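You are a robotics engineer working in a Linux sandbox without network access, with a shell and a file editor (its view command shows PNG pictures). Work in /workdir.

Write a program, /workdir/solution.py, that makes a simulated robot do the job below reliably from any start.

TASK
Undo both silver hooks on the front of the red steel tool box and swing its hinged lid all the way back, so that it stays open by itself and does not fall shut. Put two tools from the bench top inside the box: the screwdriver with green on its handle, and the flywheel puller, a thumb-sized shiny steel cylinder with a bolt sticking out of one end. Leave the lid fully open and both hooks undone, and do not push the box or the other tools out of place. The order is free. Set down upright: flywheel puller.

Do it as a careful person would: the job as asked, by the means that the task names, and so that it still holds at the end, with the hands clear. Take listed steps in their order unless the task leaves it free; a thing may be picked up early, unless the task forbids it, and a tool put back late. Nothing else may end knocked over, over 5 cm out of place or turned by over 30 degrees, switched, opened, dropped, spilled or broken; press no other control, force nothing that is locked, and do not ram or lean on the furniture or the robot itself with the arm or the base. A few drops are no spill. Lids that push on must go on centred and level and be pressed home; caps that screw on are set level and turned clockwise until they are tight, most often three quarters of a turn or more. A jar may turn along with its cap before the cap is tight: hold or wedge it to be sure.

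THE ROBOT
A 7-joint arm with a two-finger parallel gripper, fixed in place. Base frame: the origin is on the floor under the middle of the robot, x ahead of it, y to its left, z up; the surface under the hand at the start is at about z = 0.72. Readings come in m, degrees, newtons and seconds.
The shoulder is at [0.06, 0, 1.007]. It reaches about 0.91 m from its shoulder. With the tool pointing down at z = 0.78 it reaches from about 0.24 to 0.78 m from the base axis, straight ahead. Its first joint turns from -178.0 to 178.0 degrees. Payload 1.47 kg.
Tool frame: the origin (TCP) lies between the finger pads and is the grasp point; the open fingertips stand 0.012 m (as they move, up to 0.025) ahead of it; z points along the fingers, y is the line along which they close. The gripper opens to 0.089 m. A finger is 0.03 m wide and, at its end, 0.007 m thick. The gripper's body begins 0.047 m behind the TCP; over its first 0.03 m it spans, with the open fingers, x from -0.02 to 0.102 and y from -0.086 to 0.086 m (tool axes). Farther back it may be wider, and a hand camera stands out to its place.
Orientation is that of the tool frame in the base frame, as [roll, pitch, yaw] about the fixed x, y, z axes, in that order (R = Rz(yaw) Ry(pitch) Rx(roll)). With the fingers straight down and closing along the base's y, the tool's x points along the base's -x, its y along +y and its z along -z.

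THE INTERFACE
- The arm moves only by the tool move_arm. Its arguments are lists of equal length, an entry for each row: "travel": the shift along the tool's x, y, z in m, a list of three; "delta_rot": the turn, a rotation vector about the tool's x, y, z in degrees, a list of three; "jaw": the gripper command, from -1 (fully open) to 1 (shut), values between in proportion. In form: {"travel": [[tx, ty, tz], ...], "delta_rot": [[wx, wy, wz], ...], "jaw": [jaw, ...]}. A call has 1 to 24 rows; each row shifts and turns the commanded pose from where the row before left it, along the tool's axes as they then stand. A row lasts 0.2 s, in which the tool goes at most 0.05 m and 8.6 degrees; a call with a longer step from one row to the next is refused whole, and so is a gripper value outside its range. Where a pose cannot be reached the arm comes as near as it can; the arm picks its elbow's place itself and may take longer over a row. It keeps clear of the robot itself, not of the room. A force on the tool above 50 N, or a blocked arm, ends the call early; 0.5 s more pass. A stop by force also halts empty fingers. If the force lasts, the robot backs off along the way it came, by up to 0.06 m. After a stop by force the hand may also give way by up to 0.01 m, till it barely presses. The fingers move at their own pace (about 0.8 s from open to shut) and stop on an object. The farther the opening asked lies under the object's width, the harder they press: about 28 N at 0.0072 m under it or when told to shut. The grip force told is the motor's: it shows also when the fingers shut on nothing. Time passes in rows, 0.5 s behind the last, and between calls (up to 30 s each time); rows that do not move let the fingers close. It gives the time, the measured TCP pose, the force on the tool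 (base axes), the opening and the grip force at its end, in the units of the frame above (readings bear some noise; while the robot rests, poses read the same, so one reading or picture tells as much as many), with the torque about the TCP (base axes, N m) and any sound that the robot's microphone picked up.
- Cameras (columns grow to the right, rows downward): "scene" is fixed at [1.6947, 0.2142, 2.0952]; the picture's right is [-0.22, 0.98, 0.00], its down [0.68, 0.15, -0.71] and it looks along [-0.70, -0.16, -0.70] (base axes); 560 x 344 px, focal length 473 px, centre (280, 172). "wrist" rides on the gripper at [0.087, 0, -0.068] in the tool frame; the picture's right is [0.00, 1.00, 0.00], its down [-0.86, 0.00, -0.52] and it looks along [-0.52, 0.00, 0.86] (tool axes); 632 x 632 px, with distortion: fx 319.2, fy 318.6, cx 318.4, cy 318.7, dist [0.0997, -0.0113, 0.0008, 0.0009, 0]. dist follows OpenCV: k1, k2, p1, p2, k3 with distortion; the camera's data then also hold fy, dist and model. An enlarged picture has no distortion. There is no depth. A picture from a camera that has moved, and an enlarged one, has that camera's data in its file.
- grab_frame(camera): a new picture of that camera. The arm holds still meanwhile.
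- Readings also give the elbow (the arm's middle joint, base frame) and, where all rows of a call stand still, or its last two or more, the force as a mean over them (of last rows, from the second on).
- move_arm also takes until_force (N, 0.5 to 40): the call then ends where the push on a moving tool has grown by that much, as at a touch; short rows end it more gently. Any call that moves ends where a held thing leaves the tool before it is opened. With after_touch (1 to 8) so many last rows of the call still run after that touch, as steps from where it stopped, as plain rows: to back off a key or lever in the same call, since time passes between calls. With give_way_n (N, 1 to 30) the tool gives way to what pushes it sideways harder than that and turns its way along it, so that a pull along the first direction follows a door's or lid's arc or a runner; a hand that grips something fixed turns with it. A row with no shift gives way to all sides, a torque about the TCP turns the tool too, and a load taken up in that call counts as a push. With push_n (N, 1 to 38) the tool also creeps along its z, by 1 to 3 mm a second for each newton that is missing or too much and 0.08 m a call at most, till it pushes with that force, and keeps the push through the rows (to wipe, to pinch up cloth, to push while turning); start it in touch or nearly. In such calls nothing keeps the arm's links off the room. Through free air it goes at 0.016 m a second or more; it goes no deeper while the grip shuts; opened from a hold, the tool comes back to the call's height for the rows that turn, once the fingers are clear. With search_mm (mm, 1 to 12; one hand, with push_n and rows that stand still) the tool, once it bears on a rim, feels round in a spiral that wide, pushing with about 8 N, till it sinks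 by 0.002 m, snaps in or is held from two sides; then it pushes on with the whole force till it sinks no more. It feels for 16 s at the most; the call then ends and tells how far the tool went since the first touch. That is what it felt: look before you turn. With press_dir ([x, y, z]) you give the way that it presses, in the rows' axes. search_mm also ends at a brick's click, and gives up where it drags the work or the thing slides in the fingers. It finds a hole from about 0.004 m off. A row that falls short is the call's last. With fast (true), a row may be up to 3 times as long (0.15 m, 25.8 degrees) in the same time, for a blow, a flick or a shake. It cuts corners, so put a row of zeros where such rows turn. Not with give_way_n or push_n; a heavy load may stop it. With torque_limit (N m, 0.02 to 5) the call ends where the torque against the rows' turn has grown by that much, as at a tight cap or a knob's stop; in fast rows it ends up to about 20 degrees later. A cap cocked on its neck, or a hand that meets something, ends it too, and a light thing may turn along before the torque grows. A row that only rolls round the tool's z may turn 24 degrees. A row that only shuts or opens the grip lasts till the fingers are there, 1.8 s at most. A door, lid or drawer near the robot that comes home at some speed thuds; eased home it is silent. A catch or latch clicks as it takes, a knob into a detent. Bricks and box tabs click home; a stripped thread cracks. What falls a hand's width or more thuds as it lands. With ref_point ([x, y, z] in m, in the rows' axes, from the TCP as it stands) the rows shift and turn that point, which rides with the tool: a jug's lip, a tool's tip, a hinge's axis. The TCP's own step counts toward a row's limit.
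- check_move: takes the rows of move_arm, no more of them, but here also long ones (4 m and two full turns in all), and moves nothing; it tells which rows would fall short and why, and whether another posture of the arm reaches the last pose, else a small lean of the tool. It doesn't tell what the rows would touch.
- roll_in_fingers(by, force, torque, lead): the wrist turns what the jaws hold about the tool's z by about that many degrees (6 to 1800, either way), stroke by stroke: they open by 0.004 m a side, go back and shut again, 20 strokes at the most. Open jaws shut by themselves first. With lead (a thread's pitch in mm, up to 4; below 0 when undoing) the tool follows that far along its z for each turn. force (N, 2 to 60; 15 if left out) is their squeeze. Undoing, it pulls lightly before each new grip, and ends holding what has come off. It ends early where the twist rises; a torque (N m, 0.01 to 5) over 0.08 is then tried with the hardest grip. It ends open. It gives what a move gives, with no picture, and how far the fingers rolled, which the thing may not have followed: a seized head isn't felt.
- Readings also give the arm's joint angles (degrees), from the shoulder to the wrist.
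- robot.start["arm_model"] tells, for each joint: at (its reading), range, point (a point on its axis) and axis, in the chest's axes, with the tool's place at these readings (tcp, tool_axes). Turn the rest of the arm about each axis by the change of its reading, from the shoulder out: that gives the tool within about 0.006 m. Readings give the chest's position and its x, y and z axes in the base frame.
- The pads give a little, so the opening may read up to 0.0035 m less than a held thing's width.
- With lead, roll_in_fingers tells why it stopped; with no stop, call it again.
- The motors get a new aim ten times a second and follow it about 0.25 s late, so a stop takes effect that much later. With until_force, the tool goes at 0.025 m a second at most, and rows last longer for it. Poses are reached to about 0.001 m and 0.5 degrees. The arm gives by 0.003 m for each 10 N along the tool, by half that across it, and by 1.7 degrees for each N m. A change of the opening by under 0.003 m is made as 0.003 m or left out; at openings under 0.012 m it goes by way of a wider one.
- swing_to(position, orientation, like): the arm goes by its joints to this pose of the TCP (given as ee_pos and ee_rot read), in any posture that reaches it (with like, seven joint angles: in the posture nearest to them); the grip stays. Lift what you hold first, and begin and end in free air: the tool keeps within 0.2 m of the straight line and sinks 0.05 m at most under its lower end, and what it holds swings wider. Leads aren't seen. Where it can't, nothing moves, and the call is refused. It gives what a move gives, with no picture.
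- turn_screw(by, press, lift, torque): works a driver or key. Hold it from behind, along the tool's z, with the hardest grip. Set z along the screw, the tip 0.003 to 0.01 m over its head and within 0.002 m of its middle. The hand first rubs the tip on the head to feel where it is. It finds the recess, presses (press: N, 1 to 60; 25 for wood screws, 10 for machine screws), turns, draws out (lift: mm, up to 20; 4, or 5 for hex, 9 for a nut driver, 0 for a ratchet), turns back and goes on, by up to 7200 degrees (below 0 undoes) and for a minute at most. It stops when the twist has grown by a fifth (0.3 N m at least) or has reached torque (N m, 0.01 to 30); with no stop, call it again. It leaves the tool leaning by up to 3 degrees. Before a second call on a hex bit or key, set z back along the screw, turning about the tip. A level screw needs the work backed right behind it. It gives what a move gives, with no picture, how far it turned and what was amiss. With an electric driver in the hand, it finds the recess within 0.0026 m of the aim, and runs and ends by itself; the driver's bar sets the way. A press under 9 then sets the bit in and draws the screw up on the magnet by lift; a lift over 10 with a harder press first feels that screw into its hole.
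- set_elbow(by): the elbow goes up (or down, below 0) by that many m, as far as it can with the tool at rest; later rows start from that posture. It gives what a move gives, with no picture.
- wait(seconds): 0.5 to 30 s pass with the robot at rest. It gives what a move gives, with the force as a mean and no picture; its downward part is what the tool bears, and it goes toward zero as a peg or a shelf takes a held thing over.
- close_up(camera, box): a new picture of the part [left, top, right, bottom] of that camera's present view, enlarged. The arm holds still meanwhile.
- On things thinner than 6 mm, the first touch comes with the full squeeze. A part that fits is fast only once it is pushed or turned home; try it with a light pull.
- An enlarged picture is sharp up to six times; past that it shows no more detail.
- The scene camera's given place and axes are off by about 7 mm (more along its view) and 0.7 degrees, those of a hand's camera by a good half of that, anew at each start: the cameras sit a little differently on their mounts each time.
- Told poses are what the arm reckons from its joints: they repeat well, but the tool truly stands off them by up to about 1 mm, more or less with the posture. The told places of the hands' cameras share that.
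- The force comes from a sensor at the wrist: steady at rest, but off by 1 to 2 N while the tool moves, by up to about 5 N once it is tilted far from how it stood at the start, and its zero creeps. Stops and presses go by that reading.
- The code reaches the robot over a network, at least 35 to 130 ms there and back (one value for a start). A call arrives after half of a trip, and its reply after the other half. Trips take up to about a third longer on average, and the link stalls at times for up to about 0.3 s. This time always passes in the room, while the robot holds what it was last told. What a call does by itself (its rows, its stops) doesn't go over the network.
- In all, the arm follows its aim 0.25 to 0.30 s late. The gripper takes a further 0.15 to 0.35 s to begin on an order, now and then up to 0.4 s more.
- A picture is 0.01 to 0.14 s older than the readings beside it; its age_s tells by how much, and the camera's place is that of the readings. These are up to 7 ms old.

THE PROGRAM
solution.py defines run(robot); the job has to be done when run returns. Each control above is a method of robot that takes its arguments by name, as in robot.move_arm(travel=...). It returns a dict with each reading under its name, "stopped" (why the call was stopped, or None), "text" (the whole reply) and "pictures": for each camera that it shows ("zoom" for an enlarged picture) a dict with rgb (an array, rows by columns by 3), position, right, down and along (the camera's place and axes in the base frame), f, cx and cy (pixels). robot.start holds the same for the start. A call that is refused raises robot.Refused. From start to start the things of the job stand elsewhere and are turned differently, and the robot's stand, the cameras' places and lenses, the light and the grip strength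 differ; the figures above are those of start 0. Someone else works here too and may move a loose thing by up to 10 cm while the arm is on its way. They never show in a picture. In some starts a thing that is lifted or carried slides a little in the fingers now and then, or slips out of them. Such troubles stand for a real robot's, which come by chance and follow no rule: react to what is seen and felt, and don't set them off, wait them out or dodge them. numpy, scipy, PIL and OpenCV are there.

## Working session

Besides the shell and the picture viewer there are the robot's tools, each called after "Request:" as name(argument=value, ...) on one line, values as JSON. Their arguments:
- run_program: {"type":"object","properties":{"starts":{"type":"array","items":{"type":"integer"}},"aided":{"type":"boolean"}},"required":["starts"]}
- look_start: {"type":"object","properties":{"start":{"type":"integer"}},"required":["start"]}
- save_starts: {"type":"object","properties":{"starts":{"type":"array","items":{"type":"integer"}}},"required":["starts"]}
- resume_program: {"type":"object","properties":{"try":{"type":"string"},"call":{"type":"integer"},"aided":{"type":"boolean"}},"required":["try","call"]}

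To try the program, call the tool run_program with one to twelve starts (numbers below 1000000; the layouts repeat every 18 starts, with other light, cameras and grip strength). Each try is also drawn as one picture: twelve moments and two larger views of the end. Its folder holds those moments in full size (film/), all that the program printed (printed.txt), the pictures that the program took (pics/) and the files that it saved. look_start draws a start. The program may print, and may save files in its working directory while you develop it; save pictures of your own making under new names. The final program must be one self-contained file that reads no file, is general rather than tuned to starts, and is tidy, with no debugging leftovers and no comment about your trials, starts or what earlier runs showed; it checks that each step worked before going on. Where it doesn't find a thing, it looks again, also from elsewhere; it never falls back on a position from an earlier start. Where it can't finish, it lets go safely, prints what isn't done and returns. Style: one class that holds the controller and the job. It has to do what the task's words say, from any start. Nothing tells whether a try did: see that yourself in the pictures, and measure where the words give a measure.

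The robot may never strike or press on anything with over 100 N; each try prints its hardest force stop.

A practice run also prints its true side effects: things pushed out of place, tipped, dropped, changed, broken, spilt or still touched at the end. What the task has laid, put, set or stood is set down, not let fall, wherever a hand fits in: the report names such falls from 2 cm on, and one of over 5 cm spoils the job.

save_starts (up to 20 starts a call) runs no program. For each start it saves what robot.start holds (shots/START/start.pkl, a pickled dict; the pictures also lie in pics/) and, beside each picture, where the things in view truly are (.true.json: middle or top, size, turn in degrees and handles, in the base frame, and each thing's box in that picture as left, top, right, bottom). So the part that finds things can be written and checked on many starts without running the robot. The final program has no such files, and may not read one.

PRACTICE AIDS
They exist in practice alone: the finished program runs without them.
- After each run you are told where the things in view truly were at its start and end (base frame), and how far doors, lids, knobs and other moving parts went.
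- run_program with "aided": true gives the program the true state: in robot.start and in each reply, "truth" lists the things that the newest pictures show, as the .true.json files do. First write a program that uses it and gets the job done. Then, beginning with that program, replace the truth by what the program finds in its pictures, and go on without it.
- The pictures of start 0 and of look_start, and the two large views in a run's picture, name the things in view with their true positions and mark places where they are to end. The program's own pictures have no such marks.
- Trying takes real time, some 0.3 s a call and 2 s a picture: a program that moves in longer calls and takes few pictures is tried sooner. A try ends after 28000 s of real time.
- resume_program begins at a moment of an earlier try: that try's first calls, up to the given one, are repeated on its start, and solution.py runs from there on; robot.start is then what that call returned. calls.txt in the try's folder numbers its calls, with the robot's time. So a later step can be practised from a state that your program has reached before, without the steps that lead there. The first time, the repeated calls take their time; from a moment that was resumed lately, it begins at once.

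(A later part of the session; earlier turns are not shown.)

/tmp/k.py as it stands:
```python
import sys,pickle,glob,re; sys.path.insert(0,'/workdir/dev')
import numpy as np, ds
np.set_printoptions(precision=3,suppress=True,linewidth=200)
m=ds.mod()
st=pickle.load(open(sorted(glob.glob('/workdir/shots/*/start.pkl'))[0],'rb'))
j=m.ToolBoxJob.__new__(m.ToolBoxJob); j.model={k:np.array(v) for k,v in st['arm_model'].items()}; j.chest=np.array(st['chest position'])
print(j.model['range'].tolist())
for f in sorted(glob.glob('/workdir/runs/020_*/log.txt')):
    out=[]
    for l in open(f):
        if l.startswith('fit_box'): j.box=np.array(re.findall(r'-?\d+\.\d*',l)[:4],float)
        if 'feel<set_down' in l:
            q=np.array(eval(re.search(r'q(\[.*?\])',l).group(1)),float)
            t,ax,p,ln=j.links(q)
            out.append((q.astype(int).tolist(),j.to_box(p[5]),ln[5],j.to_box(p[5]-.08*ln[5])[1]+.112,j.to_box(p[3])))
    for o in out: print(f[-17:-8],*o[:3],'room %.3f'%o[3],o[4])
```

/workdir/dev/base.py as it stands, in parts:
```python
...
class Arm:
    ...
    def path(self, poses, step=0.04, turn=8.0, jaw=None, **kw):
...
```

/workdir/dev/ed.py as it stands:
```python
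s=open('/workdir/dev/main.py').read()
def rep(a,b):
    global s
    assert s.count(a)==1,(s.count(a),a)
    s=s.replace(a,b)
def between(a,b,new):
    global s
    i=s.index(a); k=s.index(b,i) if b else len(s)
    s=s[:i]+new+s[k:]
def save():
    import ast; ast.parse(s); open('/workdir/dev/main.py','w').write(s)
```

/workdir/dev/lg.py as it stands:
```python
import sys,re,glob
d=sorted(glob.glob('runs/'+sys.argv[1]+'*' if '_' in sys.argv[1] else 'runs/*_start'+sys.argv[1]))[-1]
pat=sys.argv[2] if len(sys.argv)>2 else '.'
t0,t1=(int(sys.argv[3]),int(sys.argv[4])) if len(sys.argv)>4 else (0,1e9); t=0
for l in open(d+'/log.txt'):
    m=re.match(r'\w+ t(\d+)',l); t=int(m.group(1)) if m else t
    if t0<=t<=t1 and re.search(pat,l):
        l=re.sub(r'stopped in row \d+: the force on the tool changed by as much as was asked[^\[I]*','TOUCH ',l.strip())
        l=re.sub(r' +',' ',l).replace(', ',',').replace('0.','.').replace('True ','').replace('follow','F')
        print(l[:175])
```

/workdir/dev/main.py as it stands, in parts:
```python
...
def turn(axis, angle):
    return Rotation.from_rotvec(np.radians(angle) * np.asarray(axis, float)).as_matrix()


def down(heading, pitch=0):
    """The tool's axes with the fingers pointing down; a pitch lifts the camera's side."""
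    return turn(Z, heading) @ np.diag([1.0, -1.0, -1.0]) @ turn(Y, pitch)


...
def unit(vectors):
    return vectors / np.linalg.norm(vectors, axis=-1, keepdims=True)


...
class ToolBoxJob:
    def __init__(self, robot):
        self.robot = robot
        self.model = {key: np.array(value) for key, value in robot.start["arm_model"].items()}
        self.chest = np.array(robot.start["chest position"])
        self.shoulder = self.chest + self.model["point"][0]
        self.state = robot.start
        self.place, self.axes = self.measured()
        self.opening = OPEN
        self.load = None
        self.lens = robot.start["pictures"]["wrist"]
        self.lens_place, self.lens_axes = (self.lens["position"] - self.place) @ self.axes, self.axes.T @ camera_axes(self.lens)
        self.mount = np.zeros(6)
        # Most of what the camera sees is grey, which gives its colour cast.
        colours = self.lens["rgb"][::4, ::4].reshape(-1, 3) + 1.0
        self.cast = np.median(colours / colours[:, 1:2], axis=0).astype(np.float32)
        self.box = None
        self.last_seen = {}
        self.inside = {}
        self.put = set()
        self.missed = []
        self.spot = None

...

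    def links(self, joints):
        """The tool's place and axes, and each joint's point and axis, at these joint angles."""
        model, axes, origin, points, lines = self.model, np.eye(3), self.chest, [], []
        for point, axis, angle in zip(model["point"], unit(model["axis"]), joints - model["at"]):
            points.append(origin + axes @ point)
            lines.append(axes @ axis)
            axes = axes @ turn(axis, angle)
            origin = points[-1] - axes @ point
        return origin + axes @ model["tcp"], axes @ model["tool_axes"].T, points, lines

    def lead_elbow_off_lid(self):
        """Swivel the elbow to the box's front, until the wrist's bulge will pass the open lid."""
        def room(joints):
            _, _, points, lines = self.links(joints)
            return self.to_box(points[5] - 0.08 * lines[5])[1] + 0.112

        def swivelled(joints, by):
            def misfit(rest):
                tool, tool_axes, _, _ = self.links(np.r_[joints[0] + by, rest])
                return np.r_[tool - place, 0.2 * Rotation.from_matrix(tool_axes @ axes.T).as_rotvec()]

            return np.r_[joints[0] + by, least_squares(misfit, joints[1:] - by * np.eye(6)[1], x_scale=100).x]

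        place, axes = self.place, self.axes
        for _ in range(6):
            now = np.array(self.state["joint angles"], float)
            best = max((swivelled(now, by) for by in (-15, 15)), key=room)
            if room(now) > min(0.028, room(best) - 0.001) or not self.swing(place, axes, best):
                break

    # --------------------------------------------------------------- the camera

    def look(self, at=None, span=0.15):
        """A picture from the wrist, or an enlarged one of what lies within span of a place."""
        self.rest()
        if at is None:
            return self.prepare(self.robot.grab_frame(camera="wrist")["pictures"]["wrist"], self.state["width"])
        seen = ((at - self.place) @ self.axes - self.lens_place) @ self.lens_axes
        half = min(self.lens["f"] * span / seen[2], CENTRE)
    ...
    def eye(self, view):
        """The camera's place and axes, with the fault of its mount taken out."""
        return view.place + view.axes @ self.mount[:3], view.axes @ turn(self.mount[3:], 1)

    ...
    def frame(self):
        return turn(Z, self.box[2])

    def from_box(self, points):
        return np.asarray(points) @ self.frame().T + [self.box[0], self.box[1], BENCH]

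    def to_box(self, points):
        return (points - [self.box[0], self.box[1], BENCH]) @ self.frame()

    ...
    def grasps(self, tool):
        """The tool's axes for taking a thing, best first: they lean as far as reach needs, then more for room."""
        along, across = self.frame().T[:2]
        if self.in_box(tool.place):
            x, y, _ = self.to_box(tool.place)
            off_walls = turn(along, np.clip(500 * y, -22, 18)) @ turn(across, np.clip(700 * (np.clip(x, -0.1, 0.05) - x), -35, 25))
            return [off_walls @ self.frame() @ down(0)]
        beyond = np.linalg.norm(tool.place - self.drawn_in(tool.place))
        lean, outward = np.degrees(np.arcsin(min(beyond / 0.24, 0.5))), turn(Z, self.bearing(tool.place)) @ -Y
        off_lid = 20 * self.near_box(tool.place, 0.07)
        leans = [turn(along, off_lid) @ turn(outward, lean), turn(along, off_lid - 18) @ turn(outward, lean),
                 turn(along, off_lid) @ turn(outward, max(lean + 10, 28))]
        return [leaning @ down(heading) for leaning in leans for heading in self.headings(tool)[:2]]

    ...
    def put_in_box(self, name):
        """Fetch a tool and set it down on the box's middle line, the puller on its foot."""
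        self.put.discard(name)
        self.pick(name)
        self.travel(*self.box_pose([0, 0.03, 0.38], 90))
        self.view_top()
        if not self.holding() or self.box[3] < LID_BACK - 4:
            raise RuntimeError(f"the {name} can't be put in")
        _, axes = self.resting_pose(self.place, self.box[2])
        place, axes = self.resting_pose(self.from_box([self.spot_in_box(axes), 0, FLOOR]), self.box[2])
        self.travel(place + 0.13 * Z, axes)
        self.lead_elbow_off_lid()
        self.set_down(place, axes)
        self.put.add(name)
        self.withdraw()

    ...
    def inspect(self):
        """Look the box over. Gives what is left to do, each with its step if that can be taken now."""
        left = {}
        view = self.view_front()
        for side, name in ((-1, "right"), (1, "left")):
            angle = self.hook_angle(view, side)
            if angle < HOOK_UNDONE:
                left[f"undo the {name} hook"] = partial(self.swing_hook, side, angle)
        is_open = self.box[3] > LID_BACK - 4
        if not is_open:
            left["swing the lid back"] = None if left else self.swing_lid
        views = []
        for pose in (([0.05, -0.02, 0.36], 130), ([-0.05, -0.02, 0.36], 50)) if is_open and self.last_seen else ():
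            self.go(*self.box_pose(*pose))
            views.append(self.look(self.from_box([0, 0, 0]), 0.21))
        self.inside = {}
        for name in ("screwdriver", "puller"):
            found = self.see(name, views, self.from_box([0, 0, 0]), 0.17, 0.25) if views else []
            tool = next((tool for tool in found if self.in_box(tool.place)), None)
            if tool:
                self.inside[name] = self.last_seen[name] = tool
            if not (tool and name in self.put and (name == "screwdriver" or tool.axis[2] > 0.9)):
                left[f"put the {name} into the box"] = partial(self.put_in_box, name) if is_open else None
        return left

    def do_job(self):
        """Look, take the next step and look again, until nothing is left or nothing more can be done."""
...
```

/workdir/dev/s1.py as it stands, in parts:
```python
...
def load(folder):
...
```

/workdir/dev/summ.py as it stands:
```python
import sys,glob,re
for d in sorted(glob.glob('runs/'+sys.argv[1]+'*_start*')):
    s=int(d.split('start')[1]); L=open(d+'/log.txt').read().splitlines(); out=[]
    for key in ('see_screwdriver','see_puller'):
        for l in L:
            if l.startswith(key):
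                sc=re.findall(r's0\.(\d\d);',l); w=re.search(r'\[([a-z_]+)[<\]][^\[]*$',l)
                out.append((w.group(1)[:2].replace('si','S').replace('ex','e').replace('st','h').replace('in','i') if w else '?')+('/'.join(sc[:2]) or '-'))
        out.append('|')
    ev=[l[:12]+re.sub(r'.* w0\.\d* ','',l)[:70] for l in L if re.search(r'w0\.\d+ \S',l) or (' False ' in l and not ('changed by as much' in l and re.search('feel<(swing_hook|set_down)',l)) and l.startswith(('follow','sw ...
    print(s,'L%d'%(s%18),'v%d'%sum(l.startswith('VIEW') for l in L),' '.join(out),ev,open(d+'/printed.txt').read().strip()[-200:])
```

```bash
cd /workdir && cat > /tmp/e.py <<'EOF'
exec(open('/workdir/dev/ed.py').read())
between('''    def links(self, joints):''','''    # --------------------------------------------------------------- the camera''','''    def links(self, joints):
        """The tool's place and axes and the elbow's place at these joint angles."""
        model, axes, origin, points = self.model, np.eye(3), self.chest, []
        for point, axis, angle in zip(model["point"], unit(model["axis"]), joints - model["at"]):
            points.append(origin + axes @ point)
            axes = axes @ turn(axis, angle)
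            origin = points[-1] - axes @ point
        return origin + axes @ model["tcp"], axes @ model["tool_axes"].T, points[3]

    def lead_elbow_off_lid(self):
        """Swivel the elbow in steps to the box's middle line, so that the wrist will pass the open lid."""
        def misfit(joints, goal):
            tool, tool_axes, elbow = self.links(joints)
            twist = Rotation.from_matrix(tool_axes @ axes.T).as_rotvec()
            return np.r_[tool - place, 0.2 * twist, 0.2 * (self.to_box(elbow)[1] - goal)]

        place, axes = self.place, self.axes
        side = self.to_box(np.array(self.state["elbow"]))[1]
        for goal in np.arange(0.015, side + 0.01, -0.035)[::-1]:
            joints = least_squares(misfit, self.state["joint angles"], x_scale=100, args=[goal]).x
            if not self.swing(place, axes, joints):
                break

''')
rep('''            off_walls = turn(along, np.clip(500 * y, -22, 18)) @ turn(across, np.clip(700 * (np.clip(x, -0.1, 0.05) - x), -35, 25))
            return [off_walls @ self.frame() @ down(0)]
''','''            off_side = np.clip(600 * (y - np.clip(y, -0.01, 0.012)), -22, 18)
            off_end = np.clip(700 * (np.clip(x, -0.1, 0.05) - x), -35, 25)
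            return [turn(along, off_side) @ turn(across, off_end) @ self.frame() @ down(0)]
''')
rep('''        self.put = set()
''','')
rep('''        self.put.discard(name)
''','')
rep('''        self.put.add(name)
''','')
rep('''            if not (tool and name in self.put and (name == "screwdriver" or tool.axis[2] > 0.9)):
''','''            if not tool or (name == "puller" and tool.axis[2] < 0.9):
''')
save()
EOF
python3 /tmp/e.py && cat > /tmp/k2.py <<'EOF'
import sys,pickle,glob,re; sys.path.insert(0,'/workdir/dev')
import numpy as np, ds
from scipy.optimize import least_squares
from scipy.spatial.transform import Rotation
np.set_printoptions(precision=3,suppress=True,linewidth=200)
m=ds.mod()
st=pickle.load(open(sorted(glob.glob('/workdir/shots/*/start.pkl'))[0],'rb'))
j=m.ToolBoxJob.__new__(m.ToolBoxJob); j.model={k:np.array(v) for k,v in st['arm_model'].items()}; j.chest=np.array(st['chest position'])
print(st['elbow'], j.links(np.array(st['joint angles']))[2])
def swing(place,axes,q):
    q0=np.array(j.state['joint angles']); dev=max(np.linalg.norm(j.links(q0+(q-q0)*t)[0]-place) for t in np.linspace(0,1,11))
    j.state={'joint angles':q.tolist(),'elbow':j.links(q)[2]}; print('   ',q.round().astype(int),'dev %.3f'%dev); return True
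j.swing=swing
for box,x in (((.55,.11),-.11),((.55,.16),-.11),((.55,.21),-.11),((.6,.11),-.11),((.55,.21),.03),((.6,.11),.06),((.55,.16),-.08)):
    j.box=np.array([*box,0,100]); place=j.from_box([x,0,.17]); axes=m.down(0); b=np.degrees(np.arctan2(place[1],place[0]-.06))
    f=lambda q:np.r_[j.links(q)[0]-place,.2*Rotation.from_matrix(j.links(q)[1]@axes.T).as_rotvec(),(q[2]-.5)*.01]
    q=least_squares(f,[b,5,0,130,0,50,b],x_scale=100).x
    j.state={'joint angles':q.tolist(),'elbow':j.links(q)[2]}; j.place,j.axes=place,axes
    print(box,x,q.round().astype(int)); j.lead_elbow_off_lid()
EOF
python3 /tmp/k2.py
```

```text
[0.0522, 0.204, 1.2231] [0.051 0.205 1.223]
(0.55, 0.11) -0.11 [ 16  -8   0 139   0  49  16]
    [ -7  -9  23 139   5  49  13] dev 0.001
    [-38 -13  53 139  14  50   5] dev 0.005
    [-51 -19  66 138  23  52  -1] dev 0.003
    [-59 -26  72 138  31  55  -8] dev 0.001
(0.55, 0.16) -0.11 [ 22  -5   0 136   0  49  23]
    [-24  -7  47 136   7  49  18] dev 0.005
    [-47 -14  69 136  16  51  10] dev 0.005
    [-56 -21  76 135  26  53   3] dev 0.002
    [-60 -29  79 134  34  57  -3] dev 0.001
    [-64 -37  80 133  42  62  -9] dev 0.001
(0.55, 0.21) -0.11 [ 28  -1   0 132   0  49  29]
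    [-53  -6  81 131   8  50  23] dev 0.014
    [-59 -14  86 131  18  52  15] dev 0.001
    [-61 -22  86 130  28  55   8] dev 0.001
    [-63 -31  86 129  37  59   1] dev 0.001
    [-65 -40  85 128  45  65  -5] dev 0.001
    [-67 -51  83 127  54  72 -11] dev 0.001
(0.6, 0.11) -0.11 [ 14   1   0 130   0  50  14]
    [ 98   9 -85 129  11  50   6] dev 0.021
    [100  16 -88 129  20  52  -1] dev 0.001
    [100  24 -90 128  29  55  -8] dev 0.001
(0.55, 0.21) 0.03 [ 22  21   0 102   0  57  22]
    [ 38  23 -19 102   8  57  16] dev 0.003
    [ 56  27 -39 101  19  59   9] dev 0.005
    [ 67  33 -55 100  30  63   2] dev 0.004
    [ 75  42 -67  99  41  68  -4] dev 0.004
    [ 79  53 -78  98  53  76 -10] dev 0.004
(0.6, 0.11) 0.06 [10 31  0 87  0 62 11]
    [ 19  31 -11  87   7  62   6] dev 0.001
    [ 33  34 -30  87  19  64  -1] dev 0.004
    [ 45  40 -47  86  31  67  -7] dev 0.004
(0.55, 0.16) -0.08 [ 21   0   0 130   0  50  21]
    [108   3 -88 130   4  50  18] dev 0.009
    [109  11 -90 130  14  51  11] dev 0.001
    [109  19 -91 129  23  53   4] dev 0.001
    [108  27 -92 129  32  57  -3] dev 0.001
    [107  35 -93 128  41  62  -9] dev 0.001
```

```bash
cd /workdir && sed -i 's/for goal in np.arange(0.015, side + 0.01, -0.035)\[::-1\]:/for goal in np.arange(0, side + 0.01, -0.035)[::-1]:/' dev/main.py && grep -n "for goal in np.arange" dev/main.py && cat dev/main.py dev/dbg.py > solution.py
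```

```text
275:        for goal in np.arange(0, side + 0.01, -0.035)[::-1]:
```

Request:
run_program(starts=[2018,2019,2020,2021,2022,2028])

```text
start 2018: the program ran to its end; ended at 315 s after 181 calls; force stops 0; side effects: none; picture: runs/023_start2018/film.png
truly, at the start (base frame, m): left tool box hook middle [0.667, 0.201, 0.833], turned to 0.0 degrees (shut 0.0, open 90.0); right tool box hook middle [0.433, 0.201, 0.833], turned to 0.0 degrees (shut 0.0, open 90.0); tool box lid middle [0.55, 0.112, 0.856], turned to -0.0 degrees (shut 0.0, open 100.0); flywheel puller middle [0.675, -0.255, 0.74], turned 180.0 degrees; flat screwdriver middle [0.357, -0.474, 0.731], turned -176.0 degrees; oil plug bolt middle [0.809, -0.406, 1.036], turned 180.0 degrees; pliers middle [0.432, -0.117, 0.728], turned 70.0 degrees; long ring spanner middle [0.482, -0.177, 0.724], turned 66.0 degrees; small ring spanner middle [0.468, -0.149, 0.724], turned 67.0 degrees; puller bolt middle [0.675, -0.255, 0.779], turned to 0.0 degrees (shut 0.0, open 1440.0); long t-spanner middle [0.592, -0.225, 0.727], turned 155.0 degrees
truly, at the end (base frame, m): left tool box hook middle [0.698, 0.201, 0.788], turned to 90.0 degrees (shut 0.0, open 90.0); right tool box hook middle [0.401, 0.2, 0.788], turned to 90.0 degrees (shut 0.0, open 90.0); tool box lid middle [0.55, -0.014, 0.909], turned to 100.0 degrees (shut 0.0, open 100.0); flywheel puller middle [0.438, 0.11, 0.743], turned 0.0 degrees; steel tool box top [0.55, 0.11, 0.722], turned -180.0 degrees; flat screwdriver middle [0.618, 0.11, 0.734], turned 0.0 degrees; puller bolt middle [0.438, 0.11, 0.782], turned to 0.0 degrees (shut 0.0, open 1440.0); puller spindle middle [0.438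, 0.11, 0.759], slid to 0.0 (shut 0.0, open 0.006); steel tool box middle [0.55, 0.11, 0.775], turned -180.0 degrees
truly, parts that move: left tool box hook turns from 0 (shut) to 90 (open) degrees: 0 at the start, 0 to 90 on the way, 90 at the end; right tool box hook turns from 0 (shut) to 90 (open) degrees: 0 at the start, 0 to 90 on the way, 90 at the end; tool box lid turns from 0 (shut) to 100 (open) degrees: -0 at the start, -0 to 100 on the way, 100 at the end; puller bolt turns from 0 (shut) to 1440 (open) degrees: 0 at the start, 0 to 0 on the way, 0 at the end; puller spindle slides from 0 (shut) to 6 (open) mm: 0 at the start, 0 to 0 on the way, 0 at the end; gearbox shaft turns from 0 (shut) to 360 (open) degrees: -0 at the start, -0 to -0 on the way, -0 at the end; breather hose tip turns from -70 (shut) to 70 (open) degrees: -0 at the start, -0 to -0 on the way, -0 at the end
Done.

start 2019: the program ran to its end; ended at 285 s after 160 calls; force stops 0; side effects: none; picture: runs/023_start2019/film.png
truly, at the start (base frame, m): left tool box hook middle [0.667, 0.25, 0.833], turned to 0.0 degrees (shut 0.0, open 90.0); right tool box hook middle [0.433, 0.25, 0.833], turned to 0.0 degrees (shut 0.0, open 90.0); tool box lid middle [0.55, 0.162, 0.856], turned to -0.0 degrees (shut 0.0, open 100.0); flywheel puller middle [0.675, -0.205, 0.74], turned 180.0 degrees; flat screwdriver middle [0.401, -0.534, 0.731], turned -108.0 degrees; steel tool box middle [0.55, 0.16, 0.775], turned 180.0 degrees
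truly, at the end (base frame, m): left tool box hook middle [0.699, 0.25, 0.788], turned to 90.0 degrees (shut 0.0, open 90.0); right tool box hook middle [0.401, 0.25, 0.788], turned to 89.9 degrees (shut 0.0, open 90.0); tool box lid middle [0.55, 0.036, 0.909], turned to 100.0 degrees (shut 0.0, open 100.0); flywheel puller middle [0.438, 0.162, 0.743], turned 0.0 degrees; steel tool box top [0.55, 0.16, 0.722], turned 180.0 degrees; flat screwdriver middle [0.567, 0.162, 0.734], turned 179.0 degrees; puller bolt middle [0.438, 0.162, 0.782], turned to 0.0 degrees (shut 0.0, open 1440.0); puller spindle middle [0.438, 0.162, 0.759], slid to 0.0 (shut 0.0, open 0.006); steel tool box middle [0.55, 0.16, 0.775], turned 180.0 degrees; pliers middle [0.432, -0.067, 0.728], turned 70.0 degrees; small ring spanner middle [0.467, -0.099, 0.724], turned 67.0 degrees; long ring spanner middle [0.482, -0.127, 0.724], turned 66.0 degrees
truly, parts that move: left tool box hook turns from 0 (shut) to 90 (open) degrees: 0 at the start, 0 to 90 on the way, 90 at the end; right tool box hook turns from 0 (shut) to 90 (open) degrees: 0 at the start, 0 to 89.9 on the way, 89.9 at the end; tool box lid turns from 0 (shut) to 100 (open) degrees: -0 at the start, -0 to 100 on the way, 100 at the end; puller bolt turns from 0 (shut) to 1440 (open) degrees: 0 at the start, 0 to 0 on the way, 0 at the end; puller spindle slides from 0 (shut) to 6 (open) mm: 0 at the start, 0 to 0 on the way, 0 at the end; gearbox shaft turns from 0 (shut) to 360 (open) degrees: -0 at the start, -0 to -0 on the way, -0 at the end
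Done.

start 2020: the program ran to its end; ended at 270 s after 157 calls; force stops 0; side effects: none; picture: runs/023_start2020/film.png
truly, at the start (base frame, m): left tool box hook middle [0.667, 0.3, 0.833], turned to 0.0 degrees (shut 0.0, open 90.0); right tool box hook middle [0.433, 0.3, 0.833], turned to 0.0 degrees (shut 0.0, open 90.0); tool box lid middle [0.55, 0.212, 0.856], turned to -0.0 degrees (shut 0.0, open 100.0); flywheel puller middle [0.675, -0.155, 0.74], turned 180.0 degrees; flat screwdriver middle [0.507, -0.361, 0.731], turned 175.0 degrees
truly, at the end (base frame, m): left tool box hook middle [0.699, 0.3, 0.788], turned to 90.0 degrees (shut 0.0, open 90.0); right tool box hook middle [0.401, 0.3, 0.788], turned to 89.9 degrees (shut 0.0, open 90.0); tool box lid middle [0.55, 0.086, 0.909], turned to 100.0 degrees (shut 0.0, open 100.0); flywheel puller middle [0.437, 0.209, 0.743], turned 60.0 degrees; steel tool box top [0.55, 0.21, 0.722], turned 180.0 degrees; flat screwdriver middle [0.616, 0.21, 0.734], turned 0.0 degrees; puller bolt middle [0.437, 0.209, 0.782], turned to 0.0 degrees (shut 0.0, open 1440.0); puller spindle middle [0.437, 0.209, 0.759], slid to 0.0 (shut 0.0, open 0.006); steel tool box middle [0.55, 0.21, 0.775], turned 180.0 degrees; pliers middle [0.432, -0.017, 0.728], turned 70.0 degrees; small ring spanner middle [0.467, -0.049, 0.724], turned 67.0 degrees; long ring spanner middle [0.482, -0.077, 0.724], turned 66.0 degrees
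truly, parts that move: left tool box hook turns from 0 (shut) to 90 (open) degrees: 0 at the start, 0 to 90 on the way, 90 at the end; right tool box hook turns from 0 (shut) to 90 (open) degrees: 0 at the start, 0 to 89.9 on the way, 89.9 at the end; tool box lid turns from 0 (shut) to 100 (open) degrees: -0 at the start, -0 to 100 on the way, 100 at the end; puller bolt turns from 0 (shut) to 1440 (open) degrees: 0 at the start, 0 to 0 on the way, 0 at the end; puller spindle slides from 0 (shut) to 6 (open) mm: 0 at the start, 0 to 0 on the way, 0 at the end; gearbox shaft turns from 0 (shut) to 360 (open) degrees: -0 at the start, -0 to -0 on the way, -0 at the end; breather hose tip turns from -70 (shut) to 70 (open) degrees: -0 at the start, -0 to -0 on the way, -0 at the end; breather hose root turns from -70 (shut) to 70 (open) degrees: 0 at the start, 0 to 0 on the way, 0 at the end
Done.

start 2021: the program ran to its end; ended at 311 s after 179 calls; force stops 0; side effects: none; picture: runs/023_start2021/film.png
truly, at the start (base frame, m): left tool box hook middle [0.667, 0.3, 0.833], turned to 0.0 degrees (shut 0.0, open 90.0); right tool box hook middle [0.433, 0.3, 0.833], turned to 0.0 degrees (shut 0.0, open 90.0); tool box lid middle [0.55, 0.212, 0.856], turned to -0.0 degrees (shut 0.0, open 100.0); flywheel puller middle [0.675, -0.155, 0.74], turned 180.0 degrees; flat screwdriver middle [0.4, -0.363, 0.731], turned -142.0 degrees; pliers middle [0.432, -0.017, 0.728], turned 70.0 degrees; steel tool box middle [0.55, 0.21, 0.775], turned 180.0 degrees
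truly, at the end (base frame, m): left tool box hook middle [0.699, 0.3, 0.788], turned to 90.0 degrees (shut 0.0, open 90.0); right tool box hook middle [0.401, 0.3, 0.788], turned to 90.0 degrees (shut 0.0, open 90.0); tool box lid middle [0.55, 0.086, 0.909], turned to 100.0 degrees (shut 0.0, open 100.0); flywheel puller middle [0.441, 0.209, 0.743], turned 60.0 degrees; steel tool box top [0.55, 0.21, 0.722], turned -180.0 degrees; flat screwdriver middle [0.617, 0.212, 0.732], turned 2.0 degrees; puller bolt middle [0.441, 0.209, 0.782], turned to 0.0 degrees (shut 0.0, open 1440.0); puller spindle middle [0.441, 0.209, 0.759], slid to 0.0 (shut 0.0, open 0.006); steel tool box middle [0.55, 0.21, 0.775], turned -180.0 degrees; small ring spanner middle [0.467, -0.049, 0.724], turned 67.0 degrees; long ring spanner middle [0.482, -0.077, 0.724], turned 66.0 degrees
truly, parts that move: left tool box hook turns from 0 (shut) to 90 (open) degrees: 0 at the start, 0 to 90 on the way, 90 at the end; right tool box hook turns from 0 (shut) to 90 (open) degrees: 0 at the start, 0 to 90 on the way, 90 at the end; tool box lid turns from 0 (shut) to 100 (open) degrees: -0 at the start, -0 to 100 on the way, 100 at the end; puller bolt turns from 0 (shut) to 1440 (open) degrees: 0 at the start, 0 to 0 on the way, 0 at the end; puller spindle slides from 0 (shut) to 6 (open) mm: 0 at the start, 0 to 0 on the way, 0 at the end; gearbox shaft turns from 0 (shut) to 360 (open) degrees: -0 at the start, -0 to -0 on the way, -0 at the end; breather hose tip turns from -70 (shut) to 70 (open) degrees: -0 at the start, -0 to -0 on the way, -0 at the end; breather hose root turns from -70 (shut) to 70 (open) degrees: 0 at the start, 0 to 0 on the way, 0 at the end
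Done.

start 2022: the program ran to its end; ended at 290 s after 160 calls; force stops 0; side effects: none; picture: runs/023_start2022/film.png
truly, at the start (base frame, m): left tool box hook middle [0.667, 0.25, 0.833], turned to 0.0 degrees (shut 0.0, open 90.0); right tool box hook middle [0.433, 0.25, 0.833], turned to 0.0 degrees (shut 0.0, open 90.0); tool box lid middle [0.55, 0.162, 0.856], turned to -0.0 degrees (shut 0.0, open 100.0); flywheel puller middle [0.675, -0.205, 0.74], turned 180.0 degrees; flat screwdriver middle [0.478, -0.526, 0.731], turned -42.0 degrees
truly, at the end (base frame, m): left tool box hook middle [0.698, 0.251, 0.788], turned to 90.0 degrees (shut 0.0, open 90.0); right tool box hook middle [0.401, 0.25, 0.788], turned to 89.9 degrees (shut 0.0, open 90.0); tool box lid middle [0.55, 0.036, 0.909], turned to 100.0 degrees (shut 0.0, open 100.0); flywheel puller middle [0.438, 0.16, 0.743], turned 0.0 degrees; steel tool box top [0.55, 0.16, 0.722], turned -180.0 degrees; flat screwdriver middle [0.616, 0.161, 0.734], turned 0.0 degrees; puller bolt middle [0.438, 0.16, 0.782], turned to 0.0 degrees (shut 0.0, open 1440.0); puller spindle middle [0.438, 0.16, 0.759], slid to 0.0 (shut 0.0, open 0.006); steel tool box middle [0.55, 0.16, 0.775], turned -180.0 degrees; pliers middle [0.432, -0.067, 0.728], turned 70.0 degrees; small ring spanner middle [0.467, -0.099, 0.724], turned 67.0 degrees; long ring spanner middle [0.482, -0.127, 0.724], turned 66.0 degrees
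truly, parts that move: left tool box hook turns from 0 (shut) to 90 (open) degrees: 0 at the start, 0 to 90 on the way, 90 at the end; right tool box hook turns from 0 (shut) to 90 (open) degrees: 0 at the start, 0 to 90 on the way, 89.9 at the end; tool box lid turns from 0 (shut) to 100 (open) degrees: -0 at the start, -0 to 100 on the way, 100 at the end; puller bolt turns from 0 (shut) to 1440 (open) degrees: 0 at the start, 0 to 0 on the way, 0 at the end; puller spindle slides from 0 (shut) to 6 (open) mm: 0 at the start, 0 to 0 on the way, 0 at the end
Done.

start 2028: the program ran to its end; ended at 299 s after 157 calls; force stops 0; side effects: none; picture: runs/023_start2028/film.png
truly, at the start (base frame, m): left tool box hook middle [0.717, 0.201, 0.833], turned to 0.0 degrees (shut 0.0, open 90.0); right tool box hook middle [0.483, 0.201, 0.833], turned to 0.0 degrees (shut 0.0, open 90.0); tool box lid middle [0.6, 0.112, 0.856], turned to -0.0 degrees (shut 0.0, open 100.0); flywheel puller middle [0.725, -0.255, 0.74], turned 180.0 degrees; flat screwdriver middle [0.385, -0.437, 0.731], turned -94.0 degrees; pliers middle [0.482, -0.117, 0.728], turned 70.0 degrees; small ring spanner middle [0.518, -0.149, 0.724], turned 67.0 degrees; long ring spanner middle [0.532, -0.177, 0.724], turned 66.0 degrees
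truly, at the end (base frame, m): left tool box hook middle [0.748, 0.201, 0.788], turned to 90.0 degrees (shut 0.0, open 90.0); right tool box hook middle [0.45, 0.2, 0.788], turned to 90.0 degrees (shut 0.0, open 90.0); tool box lid middle [0.6, -0.014, 0.909], turned to 100.0 degrees (shut 0.0, open 100.0); flywheel puller middle [0.482, 0.109, 0.743], turned 0.0 degrees; steel tool box top [0.599, 0.11, 0.722], turned -180.0 degrees; flat screwdriver middle [0.617, 0.109, 0.734], turned -179.0 degrees; puller bolt middle [0.482, 0.109, 0.782], turned to 0.0 degrees (shut 0.0, open 1440.0); puller spindle middle [0.482, 0.109, 0.759], slid to 0.0 (shut 0.0, open 0.006); steel tool box middle [0.599, 0.11, 0.775], turned -180.0 degrees; pliers middle [0.482, -0.117, 0.728], turned 70.0 degrees; small ring spanner middle [0.518, -0.149, 0.724], turned 67.0 degrees; long ring spanner middle [0.532, -0.177, 0.724], turned 66.0 degrees
truly, parts that move: left tool box hook turns from 0 (shut) to 90 (open) degrees: 0 at the start, 0 to 90 on the way, 90 at the end; right tool box hook turns from 0 (shut) to 90 (open) degrees: 0 at the start, 0 to 90 on the way, 90 at the end; tool box lid turns from 0 (shut) to 100 (open) degrees: -0 at the start, -0 to 100 on the way, 100 at the end; puller bolt turns from 0 (shut) to 1440 (open) degrees: 0 at the start, 0 to 0 on the way, 0 at the end; puller spindle slides from 0 (shut) to 6 (open) mm: 0 at the start, 0 to 0 on the way, 0 at the end
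Done.
```

```bash
cd /workdir && python3 dev/summ.py 023 | cut -c1-220; sed -e "s/m=ds.mod()/m=ds.mod('\/workdir\/dev\/main_v3.py')/" -e 's/020_/023_/' /tmp/k.py > /tmp/k3.py && python3 /tmp/k3.py | tail -n +2
```

```text
2018 L2 v37 S- S98 e92 h96 h- e93 e89 h97 h95 i91 i91 | i20/14 S38/15 e51/16 h52/05 h48/07 i43/21 | [] Done.
2019 L3 v31 S- S94 e98 h98 h94 i98 i98 | i15/14 S43/19 e51/17 h53/06 h49/05 i46/14 | [] Done.
2020 L4 v29 S83 e68 h95 h95 i92 i93 | i21/16 S39/16 e47/17 h49/11 h49/14 i48/22 | [] Done.
2021 L5 v35 S81 e96 h94 h00 e98 e95 h96 h95 i95 i96 | i14/14 S43/17 e55/16 h49/12 h55/08 i47/16 | [] Done.
2022 L6 v31 S- S85 e95 h93 h90 i96 i95 | i15/13 S40/19 e49/17 h51/17 h48 i46/18 | [] Done.
2028 L12 v31 S- S94 e97 h98 h89 i98 i98 | i15/14 S40/18 e47/16 h52/11 h49 i47/14 | [] Done.
start2018 [48, 38, -38, 113, 35, 42, -12] [-0.048  0.015  0.276] [ 0.199  0.98  -0.003] room 0.049 [-0.323  0.027  0.492]
start2018 [-100, -22, 121, 142, 38, 32, -12] [-0.185  0.02   0.29 ] [0.183 0.983 0.005] room 0.054 [-0.422  0.015  0.549]
start2019 [55, 48, -45, 101, 43, 50, -10] [-0.018  0.016  0.278] [ 0.171  0.985 -0.005] room 0.049 [-0.321  0.015  0.455]
start2019 [-88, -34, 114, 137, 52, 41, -14] [-0.183  0.018  0.288] [ 0.242  0.97  -0.   ] room 0.052 [-0.449  0.02   0.518]
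start2020 [70, 54, -58, 104, 56, 56, -12] [-0.046  0.009  0.282] [0.221 0.975 0.003] room 0.043 [-0.361  0.014  0.437]
start2020 [-79, -48, 108, 132, 63, 52, -15] [-0.186  0.017  0.286] [ 0.246  0.969 -0.015] room 0.052 [-0.484  0.024  0.471]
start2021 [70, 54, -57, 103, 55, 56, -12] [-0.048  0.019  0.281] [ 0.189  0.982 -0.001] room 0.052 [-0.363  0.015  0.436]
start2021 [-80, -47, 108, 131, 63, 51, -14] [-0.182  0.017  0.292] [0.251 0.968 0.011] room 0.052 [-0.481  0.022  0.475]
start2022 [60, 45, -48, 109, 46, 47, -13] [-0.046  0.01   0.277] [0.226 0.974 0.005] room 0.044 [-0.339  0.02   0.469]
start2022 [-88, -33, 114, 138, 51, 39, -13] [-0.185  0.015  0.288] [ 0.238  0.971 -0.005] room 0.049 [-0.447  0.018  0.521]
start2028 [34, 47, -30, 92, 29, 48, -7] [-0.015  0.003  0.28 ] [ 0.13   0.991 -0.   ] room 0.036 [-0.32   0.007  0.454]
start2028 [72, 32, -56, 131, 42, 41, -16] [-0.179  0.025  0.287] [ 0.259  0.965 -0.028] room 0.060 [-0.441  0.05   0.52 ]
```

```bash
cd /workdir && cat > dev/e10.py <<'EOF'


# ---- development: hold the puller tilted without knowing it, to exercise the recovery in the box
def run(robot):
    j=ToolBoxJob(robot)
    seed=int(abs(robot.start['pictures']['wrist']['rgb'].sum()))
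    tilt=[-38,38,-38][seed%3]; print('tilt',tilt); todo=[1]; nl=j.take
    def take(tool,axes,wary):
        if tool.name=='puller' and todo:
            r=nl(tool,down(90,-tilt if tilt>0 else 38) if 0 else down(165 if tilt<0 else -15+180-0,tilt if tilt<0 else 0),wary) if tilt<0 else nl(tool,down(-15,tilt),wary)
            if r: todo.pop(); j.load.up=np.array([0,0,-1.]); j.load.grip=np.array([0,0,.019])
            return r
        return nl(tool,axes,wary)
    j.take=take
    j.do_job()
EOF
cat dev/main.py dev/dbg.py dev/e10.py > solution.py
```

```text
(no output)
```

Request:
run_program(starts=[17,14,1], aided=true)

```text
start 17: the program ran to its end; ended at 518 s after 296 calls; force stops 0; side effects: puller tipped; picture: runs/024_start17/film.png
truly, at the start (base frame, m): left tool box hook middle [0.667, 0.3, 0.833], turned to 0.0 degrees (shut 0.0, open 90.0); right tool box hook middle [0.433, 0.3, 0.833], turned to 0.0 degrees (shut 0.0, open 90.0); tool box lid middle [0.55, 0.212, 0.856], turned to -0.0 degrees (shut 0.0, open 100.0); flywheel puller middle [0.675, -0.155, 0.74], turned 180.0 degrees; flat screwdriver middle [0.509, -0.447, 0.731], turned -36.0 degrees; pliers middle [0.432, -0.017, 0.728], turned 70.0 degrees; small ring spanner middle [0.467, -0.049, 0.724], turned 67.0 degrees; long ring spanner middle [0.482, -0.077, 0.724], turned 66.0 degrees
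truly, at the end (base frame, m): left tool box hook middle [0.699, 0.3, 0.788], turned to 90.0 degrees (shut 0.0, open 90.0); right tool box hook middle [0.401, 0.3, 0.788], turned to 90.0 degrees (shut 0.0, open 90.0); tool box lid middle [0.55, 0.086, 0.909], turned to 100.0 degrees (shut 0.0, open 100.0); flywheel puller middle [0.461, 0.206, 0.737], turned -113.0 degrees; steel tool box top [0.55, 0.21, 0.722], turned 180.0 degrees; flat screwdriver middle [0.616, 0.211, 0.734], turned -1.0 degrees; steel tool box middle [0.55, 0.21, 0.775], turned 180.0 degrees; puller bolt middle [0.496, 0.191, 0.737], turned to 0.0 degrees (shut 0.0, open 1440.0); puller spindle middle [0.475, 0.2, 0.737], slid to 0.0 (shut 0.0, open 0.006); pliers middle [0.432, -0.017, 0.728], turned 70.0 degrees; small ring spanner middle [0.467, -0.049, 0.724], turned 67.0 degrees; long ring spanner middle [0.482, -0.077, 0.724], turned 66.0 degrees
truly, parts that move: left tool box hook turns from 0 (shut) to 90 (open) degrees: 0 at the start, 0 to 90 on the way, 90 at the end; right tool box hook turns from 0 (shut) to 90 (open) degrees: 0 at the start, 0 to 90 on the way, 90 at the end; tool box lid turns from 0 (shut) to 100 (open) degrees: -0 at the start, -0 to 100 on the way, 100 at the end; puller bolt turns from 0 (shut) to 1440 (open) degrees: 0 at the start, 0 to 0 on the way, 0 at the end; puller spindle slides from 0 (shut) to 6 (open) mm: 0 at the start, 0 to 0 on the way, 0 at the end; breather hose tip turns from -70 (shut) to 70 (open) degrees: -0 at the start, -0 to -0 on the way, -0 at the end; stator lead root turns from -70 (shut) to 70 (open) degrees: 0 at the start, 0 to 0 on the way, 0 at the end
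tilt 38
Trying to put the puller into the box: the fingers get no hold of the puller
Trying to put the puller into the box: the fingers get no hold of the puller
Trying to put the puller into the box: the fingers get no hold of the puller
Trying to put the puller into the box: the fingers get no hold of the puller
Not done: put the puller into the box

start 14: the program ran to its end; ended at 498 s after 281 calls; force stops 0; side effects: puller tipped; picture: runs/024_start14/film.png
truly, at the start (base frame, m): left tool box hook middle [0.667, 0.2, 0.833], turned to 0.0 degrees (shut 0.0, open 90.0); right tool box hook middle [0.433, 0.2, 0.833], turned to 0.0 degrees (shut 0.0, open 90.0); tool box lid middle [0.55, 0.112, 0.856], turned to -0.0 degrees (shut 0.0, open 100.0); flywheel puller middle [0.675, -0.255, 0.74], turned 180.0 degrees; flat screwdriver middle [0.312, -0.427, 0.731], turned 85.0 degrees; pliers middle [0.432, -0.117, 0.728], turned 70.0 degrees
truly, at the end (base frame, m): left tool box hook middle [0.698, 0.2, 0.788], turned to 90.0 degrees (shut 0.0, open 90.0); right tool box hook middle [0.401, 0.2, 0.788], turned to 90.0 degrees (shut 0.0, open 90.0); tool box lid middle [0.55, -0.014, 0.909], turned to 100.0 degrees (shut 0.0, open 100.0); flywheel puller middle [0.42, 0.118, 0.737], turned 37.0 degrees; steel tool box top [0.55, 0.11, 0.722], turned -180.0 degrees; flat screwdriver middle [0.618, 0.112, 0.734], turned 2.0 degrees; steel tool box middle [0.55, 0.11, 0.775], turned -180.0 degrees; puller spindle middle [0.41, 0.13, 0.736], slid to 0.0 (shut 0.0, open 0.006); puller bolt middle [0.396, 0.148, 0.736], turned to 0.0 degrees (shut 0.0, open 1440.0)
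truly, parts that move: left tool box hook turns from 0 (shut) to 90 (open) degrees: 0 at the start, 0 to 90 on the way, 90 at the end; right tool box hook turns from 0 (shut) to 90 (open) degrees: 0 at the start, 0 to 90 on the way, 90 at the end; tool box lid turns from 0 (shut) to 100 (open) degrees: -0 at the start, -0 to 100 on the way, 100 at the end; puller bolt turns from 0 (shut) to 1440 (open) degrees: 0 at the start, 0 to 0 on the way, 0 at the end; puller spindle slides from 0 (shut) to 6 (open) mm: 0 at the start, 0 to 0 on the way, 0 at the end
tilt -38
Trying to put the puller into the box: the fingers get no hold of the puller
Trying to put the puller into the box: the fingers get no hold of the puller
Trying to put the puller into the box: the fingers get no hold of the puller
Trying to put the puller into the box: the fingers get no hold of the puller
Not done: put the puller into the box

start 1: the program ran to its end; ended at 585 s after 312 calls; force stops 0; side effects: none; picture: runs/024_start1/film.png
truly, at the start (base frame, m): left tool box hook middle [0.667, 0.25, 0.833], turned to 0.0 degrees (shut 0.0, open 90.0); right tool box hook middle [0.433, 0.25, 0.833], turned to 0.0 degrees (shut 0.0, open 90.0); tool box lid middle [0.55, 0.162, 0.856], turned to -0.0 degrees (shut 0.0, open 100.0); flywheel puller middle [0.675, -0.205, 0.74], turned 180.0 degrees; flat screwdriver middle [0.425, -0.533, 0.731], turned -140.0 degrees
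truly, at the end (base frame, m): left tool box hook middle [0.699, 0.25, 0.788], turned to 90.0 degrees (shut 0.0, open 90.0); right tool box hook middle [0.401, 0.25, 0.788], turned to 90.0 degrees (shut 0.0, open 90.0); tool box lid middle [0.55, 0.036, 0.909], turned to 100.0 degrees (shut 0.0, open 100.0); flywheel puller middle [0.439, 0.16, 0.743], turned 46.0 degrees; steel tool box top [0.55, 0.16, 0.722], turned 180.0 degrees; flat screwdriver middle [0.618, 0.16, 0.734], turned 0.0 degrees; puller bolt middle [0.439, 0.16, 0.782], turned to 0.0 degrees (shut 0.0, open 1440.0); puller spindle middle [0.439, 0.16, 0.759], slid to 0.0 (shut 0.0, open 0.006); steel tool box middle [0.55, 0.16, 0.775], turned 180.0 degrees; pliers middle [0.432, -0.067, 0.728], turned 70.0 degrees; small ring spanner middle [0.467, -0.099, 0.724], turned 67.0 degrees; long ring spanner middle [0.482, -0.127, 0.724], turned 66.0 degrees
truly, parts that move: left tool box hook turns from 0 (shut) to 90 (open) degrees: 0 at the start, 0 to 90 on the way, 90 at the end; right tool box hook turns from 0 (shut) to 90 (open) degrees: 0 at the start, 0 to 90 on the way, 90 at the end; tool box lid turns from 0 (shut) to 100 (open) degrees: -0 at the start, -0 to 100 on the way, 100 at the end; puller bolt turns from 0 (shut) to 1440 (open) degrees: 0 at the start, 0 to 0 on the way, 0 at the end; puller spindle slides from 0 (shut) to 6 (open) mm: 0 at the start, 0 to 0 on the way, 0 at the end; gearbox shaft turns from 0 (shut) to 360 (open) degrees: -0 at the start, -0 to -0 on the way, -0 at the end; breather hose tip turns from -70 (shut) to 70 (open) degrees: -0 at the start, -0 to -0 on the way, -0 at the end; breather hose root turns from -70 (shut) to 70 (open) degrees: 0 at the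 start, 0 to 0 on the way, 0 at the end
tilt -38
Done.
```

```bash
cd /workdir; for s in 17 14; do echo "== $s"; python3 dev/lg.py 024_start$s '^(F|grip|see_p).*take' 290 375 | cut -c1-215 | head -16; done
```

```text
== 17
see_puller [.4671 .2039 .735 ] ax[ .92 -.38 . ] s.65; [still_there<take<take<pick<put_in_box]
see_puller [.4674 .2042 .7362] ax[ .92 -.38 . ] s.67; [still_there<take<take<pick<put_in_box]
== 14
see_puller [.4143 .1226 .7341] ax[-.59 .81 .02] s.59; [.4359 .1004 .748 ] ax[. . 1.] s.06; [still_there<take<take<pick<put_in_box]
see_puller [.4158 .1223 .7353] ax[-.61 .79 . ] s.60; [.4374 .1004 .748 ] ax[. . 1.] s.06; [still_there<take<take<pick<put_in_box]
```

```bash
cd /workdir && for s in 17 14; do echo "== $s"; n=$(grep -n 'see_puller.*still_there' runs/024_start$s/log.txt | sed -n 3p | cut -d: -f1); sed -n "$((n-3)),$((n+11))p" runs/024_start$s/log.txt | cut -c1-235; done
```

```text
== 17
swing t327 True p[0.468 0.204 0.956] h-0 q[-70, -44, 79, 118, 44, 77, -7] f[-0.1, -0.2, -0.3] w0.0483   [lead_elbow_off_lid<take<take<pick<put_in_box<do_job]
follow t333 True p[0.467 0.204 0.828] h-0 q[-78, -48, 98, 126, 56, 62, -12] f[0.1, -0.2, -0.3] w0.0483   [take<take<pick<put_in_box<do_job]
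VIEW 34 ('flyw', [0.461, 0.206, 0.737], -113.0, 90) ('flat', [0.616, 0.211, 0.734], -1.0, 0)
see_puller [0.4671 0.2039 0.735 ] ax[ 0.92 -0.38  0.  ] s0.65; [still_there<take<take<pick<put_in_box]
follow t335 True p[0.467 0.204 0.824] h-0 q[-78, -48, 98, 126, 57, 61, -13] f[0.0, -0.2, -0.2] w0.0483   [go<take<take<pick<put_in_box]
follow t337 False p[0.468 0.204 0.783] h-0 q[-82, -50, 105, 127, 62, 57, -15] f[0.0, -0.1, 0.6] w0.0483  stopped in row 3: the force on the tool changed by as much as was asked; the commanded pose now lies on the ro INHAND [-8. -2. 46.
follow t341 True p[0.468 0.205 1.08 ] h-0 q[-70, -38, 71, 101, 36, 92, -2] f[0.0, -0.3, -0.2] w0.0483   [take<take<pick<put_in_box<do_job]
grip t342 0.0886 p[0.468 0.205 1.08 ] h-0 q[-70, -38, 71, 101, 36, 93, -2] f[0.1, -0.3, -0.2] w0.0886   [rise<travel<examine<find<pick]
swing t345 True p[0.464 0.219 1.08 ] h108 q[30, -4, -1, 103, 0, 81, -79] f[-0.1, -0.1, 0.0] w0.0886   [shift_to<travel<examine<find<pick]
VIEW 35 ('flyw', [0.461, 0.206, 0.737], -113.0, 90) ('flat', [0.616, 0.211, 0.734], -1.0, 0)
follow t348 True p[0.454 0.21  1.079] h157 q[31, -6, -2, 106, 0, 81, -129] f[-0.1, -0.3, -0.2] w0.0886   [creep<examine<find<pick]
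VIEW 36 ('flyw', [0.461, 0.206, 0.737], -113.0, 90) ('flat', [0.616, 0.211, 0.734], -1.0, 0)
see_puller [0.4683 0.2042 0.7332] ax[ 0.92 -0.38  0.  ] s0.43; [0.5415 0.1892 0.7275] ax[ 0.07 -0.97 -0.23] s0.15; [examine<find<pick<put_in_box]
swing t355 True p[0.468 0.204 1.08 ] h-0 q[23, -4, 4, 103, 0, 81, 26] f[-0.1, -0.2, 0.0] w0.0886   [shift_to<travel<take<take<pick<put_in_box]
follow t360 True p[0.469 0.205 0.955] h-0 q[22, -2, 4, 121, 0, 61, 27] f[-0.2, -0.5, -0.2] w0.0483   [take<take<pick<put_in_box<do_job]
== 14
swing t315 True p[0.513 0.121 0.955] h0 q[54, 29, -54, 91, 23, 96, -3] f[-0.3, 0.0, -0.2] w0.0479   [lead_elbow_off_lid<take<take<pick<put_in_box<do_job]
follow t321 True p[0.456 0.122 0.825] h0 q[61, 28, -51, 115, 26, 73, -6] f[0.2, 0.0, -0.1] w0.0479   [take<take<pick<put_in_box<do_job]
VIEW 34 ('flyw', [0.42, 0.118, 0.737], 37.0, 90) ('flat', [0.618, 0.112, 0.734], 2.0, 0)
see_puller [0.4143 0.1226 0.7341] ax[-0.59  0.81  0.02] s0.59; [0.4359 0.1004 0.748 ] ax[0. 0. 1.] s0.06; [still_there<take<take<pick<put_in_box]
follow t323 True p[0.452 0.122 0.82 ] h-1 q[61, 28, -51, 117, 27, 72, -5] f[0.1, -0.1, -0.1] w0.0479   [go<take<take<pick<put_in_box]
follow t325 False p[0.44  0.122 0.792] h-1 q[62, 30, -51, 120, 30, 68, -7] f[-0.4, -0.3, 1.0] w0.0479  stopped in row 3: the force on the tool changed by as much as was asked; the commanded pose now lies on the ro INHAND [ 3.  5. 58.] 
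follow t328 True p[0.567 0.12  1.081] h0 q[29, 44, -45, 41, 31, 127, 1] f[0.0, 0.2, -0.2] w0.0479   [take<take<pick<put_in_box<do_job]
grip t329 0.0889 p[0.567 0.12  1.081] h0 q[29, 44, -45, 41, 31, 127, 1] f[0.0, 0.0, 0.2] w0.0889   [rise<travel<examine<find<pick]
swing t331 True p[0.421 0.138 1.08 ] h78 q[23, -18, -2, 117, 0, 81, -56] f[-0.3, -0.1, 0.1] w0.0889   [shift_to<travel<examine<find<pick]
VIEW 35 ('flyw', [0.42, 0.118, 0.737], 37.0, 90) ('flat', [0.618, 0.112, 0.734], 2.0, 0)
follow t334 True p[0.408 0.134 1.08 ] h127 q[30, -21, -7, 119, -3, 82, -104] f[0.2, -0.1, 0.1] w0.0889   [creep<examine<find<pick]
VIEW 36 ('flyw', [0.42, 0.118, 0.737], 37.0, 90) ('flat', [0.618, 0.112, 0.734], 2.0, 0)
see_puller [0.417  0.1229 0.735 ] ax[-0.61  0.79  0.  ] s0.47; [0.3849 0.1244 0.748 ] ax[0. 0. 1.] s0.14; [examine<find<pick<put_in_box]
swing t340 True p[0.57  0.119 1.081] h0 q[7, 41, 8, 39, 1, 124, 15] f[-0.2, 0.1, 0.0] w0.0889   [shift_to<travel<take<take<pick<put_in_box]
follow t346 True p[0.514 0.12  0.954] h0 q[5, 20, 9, 92, 3, 91, 13] f[-0.2, 0.0, 0.1] w0.0479   [take<take<pick<put_in_box<do_job]
```

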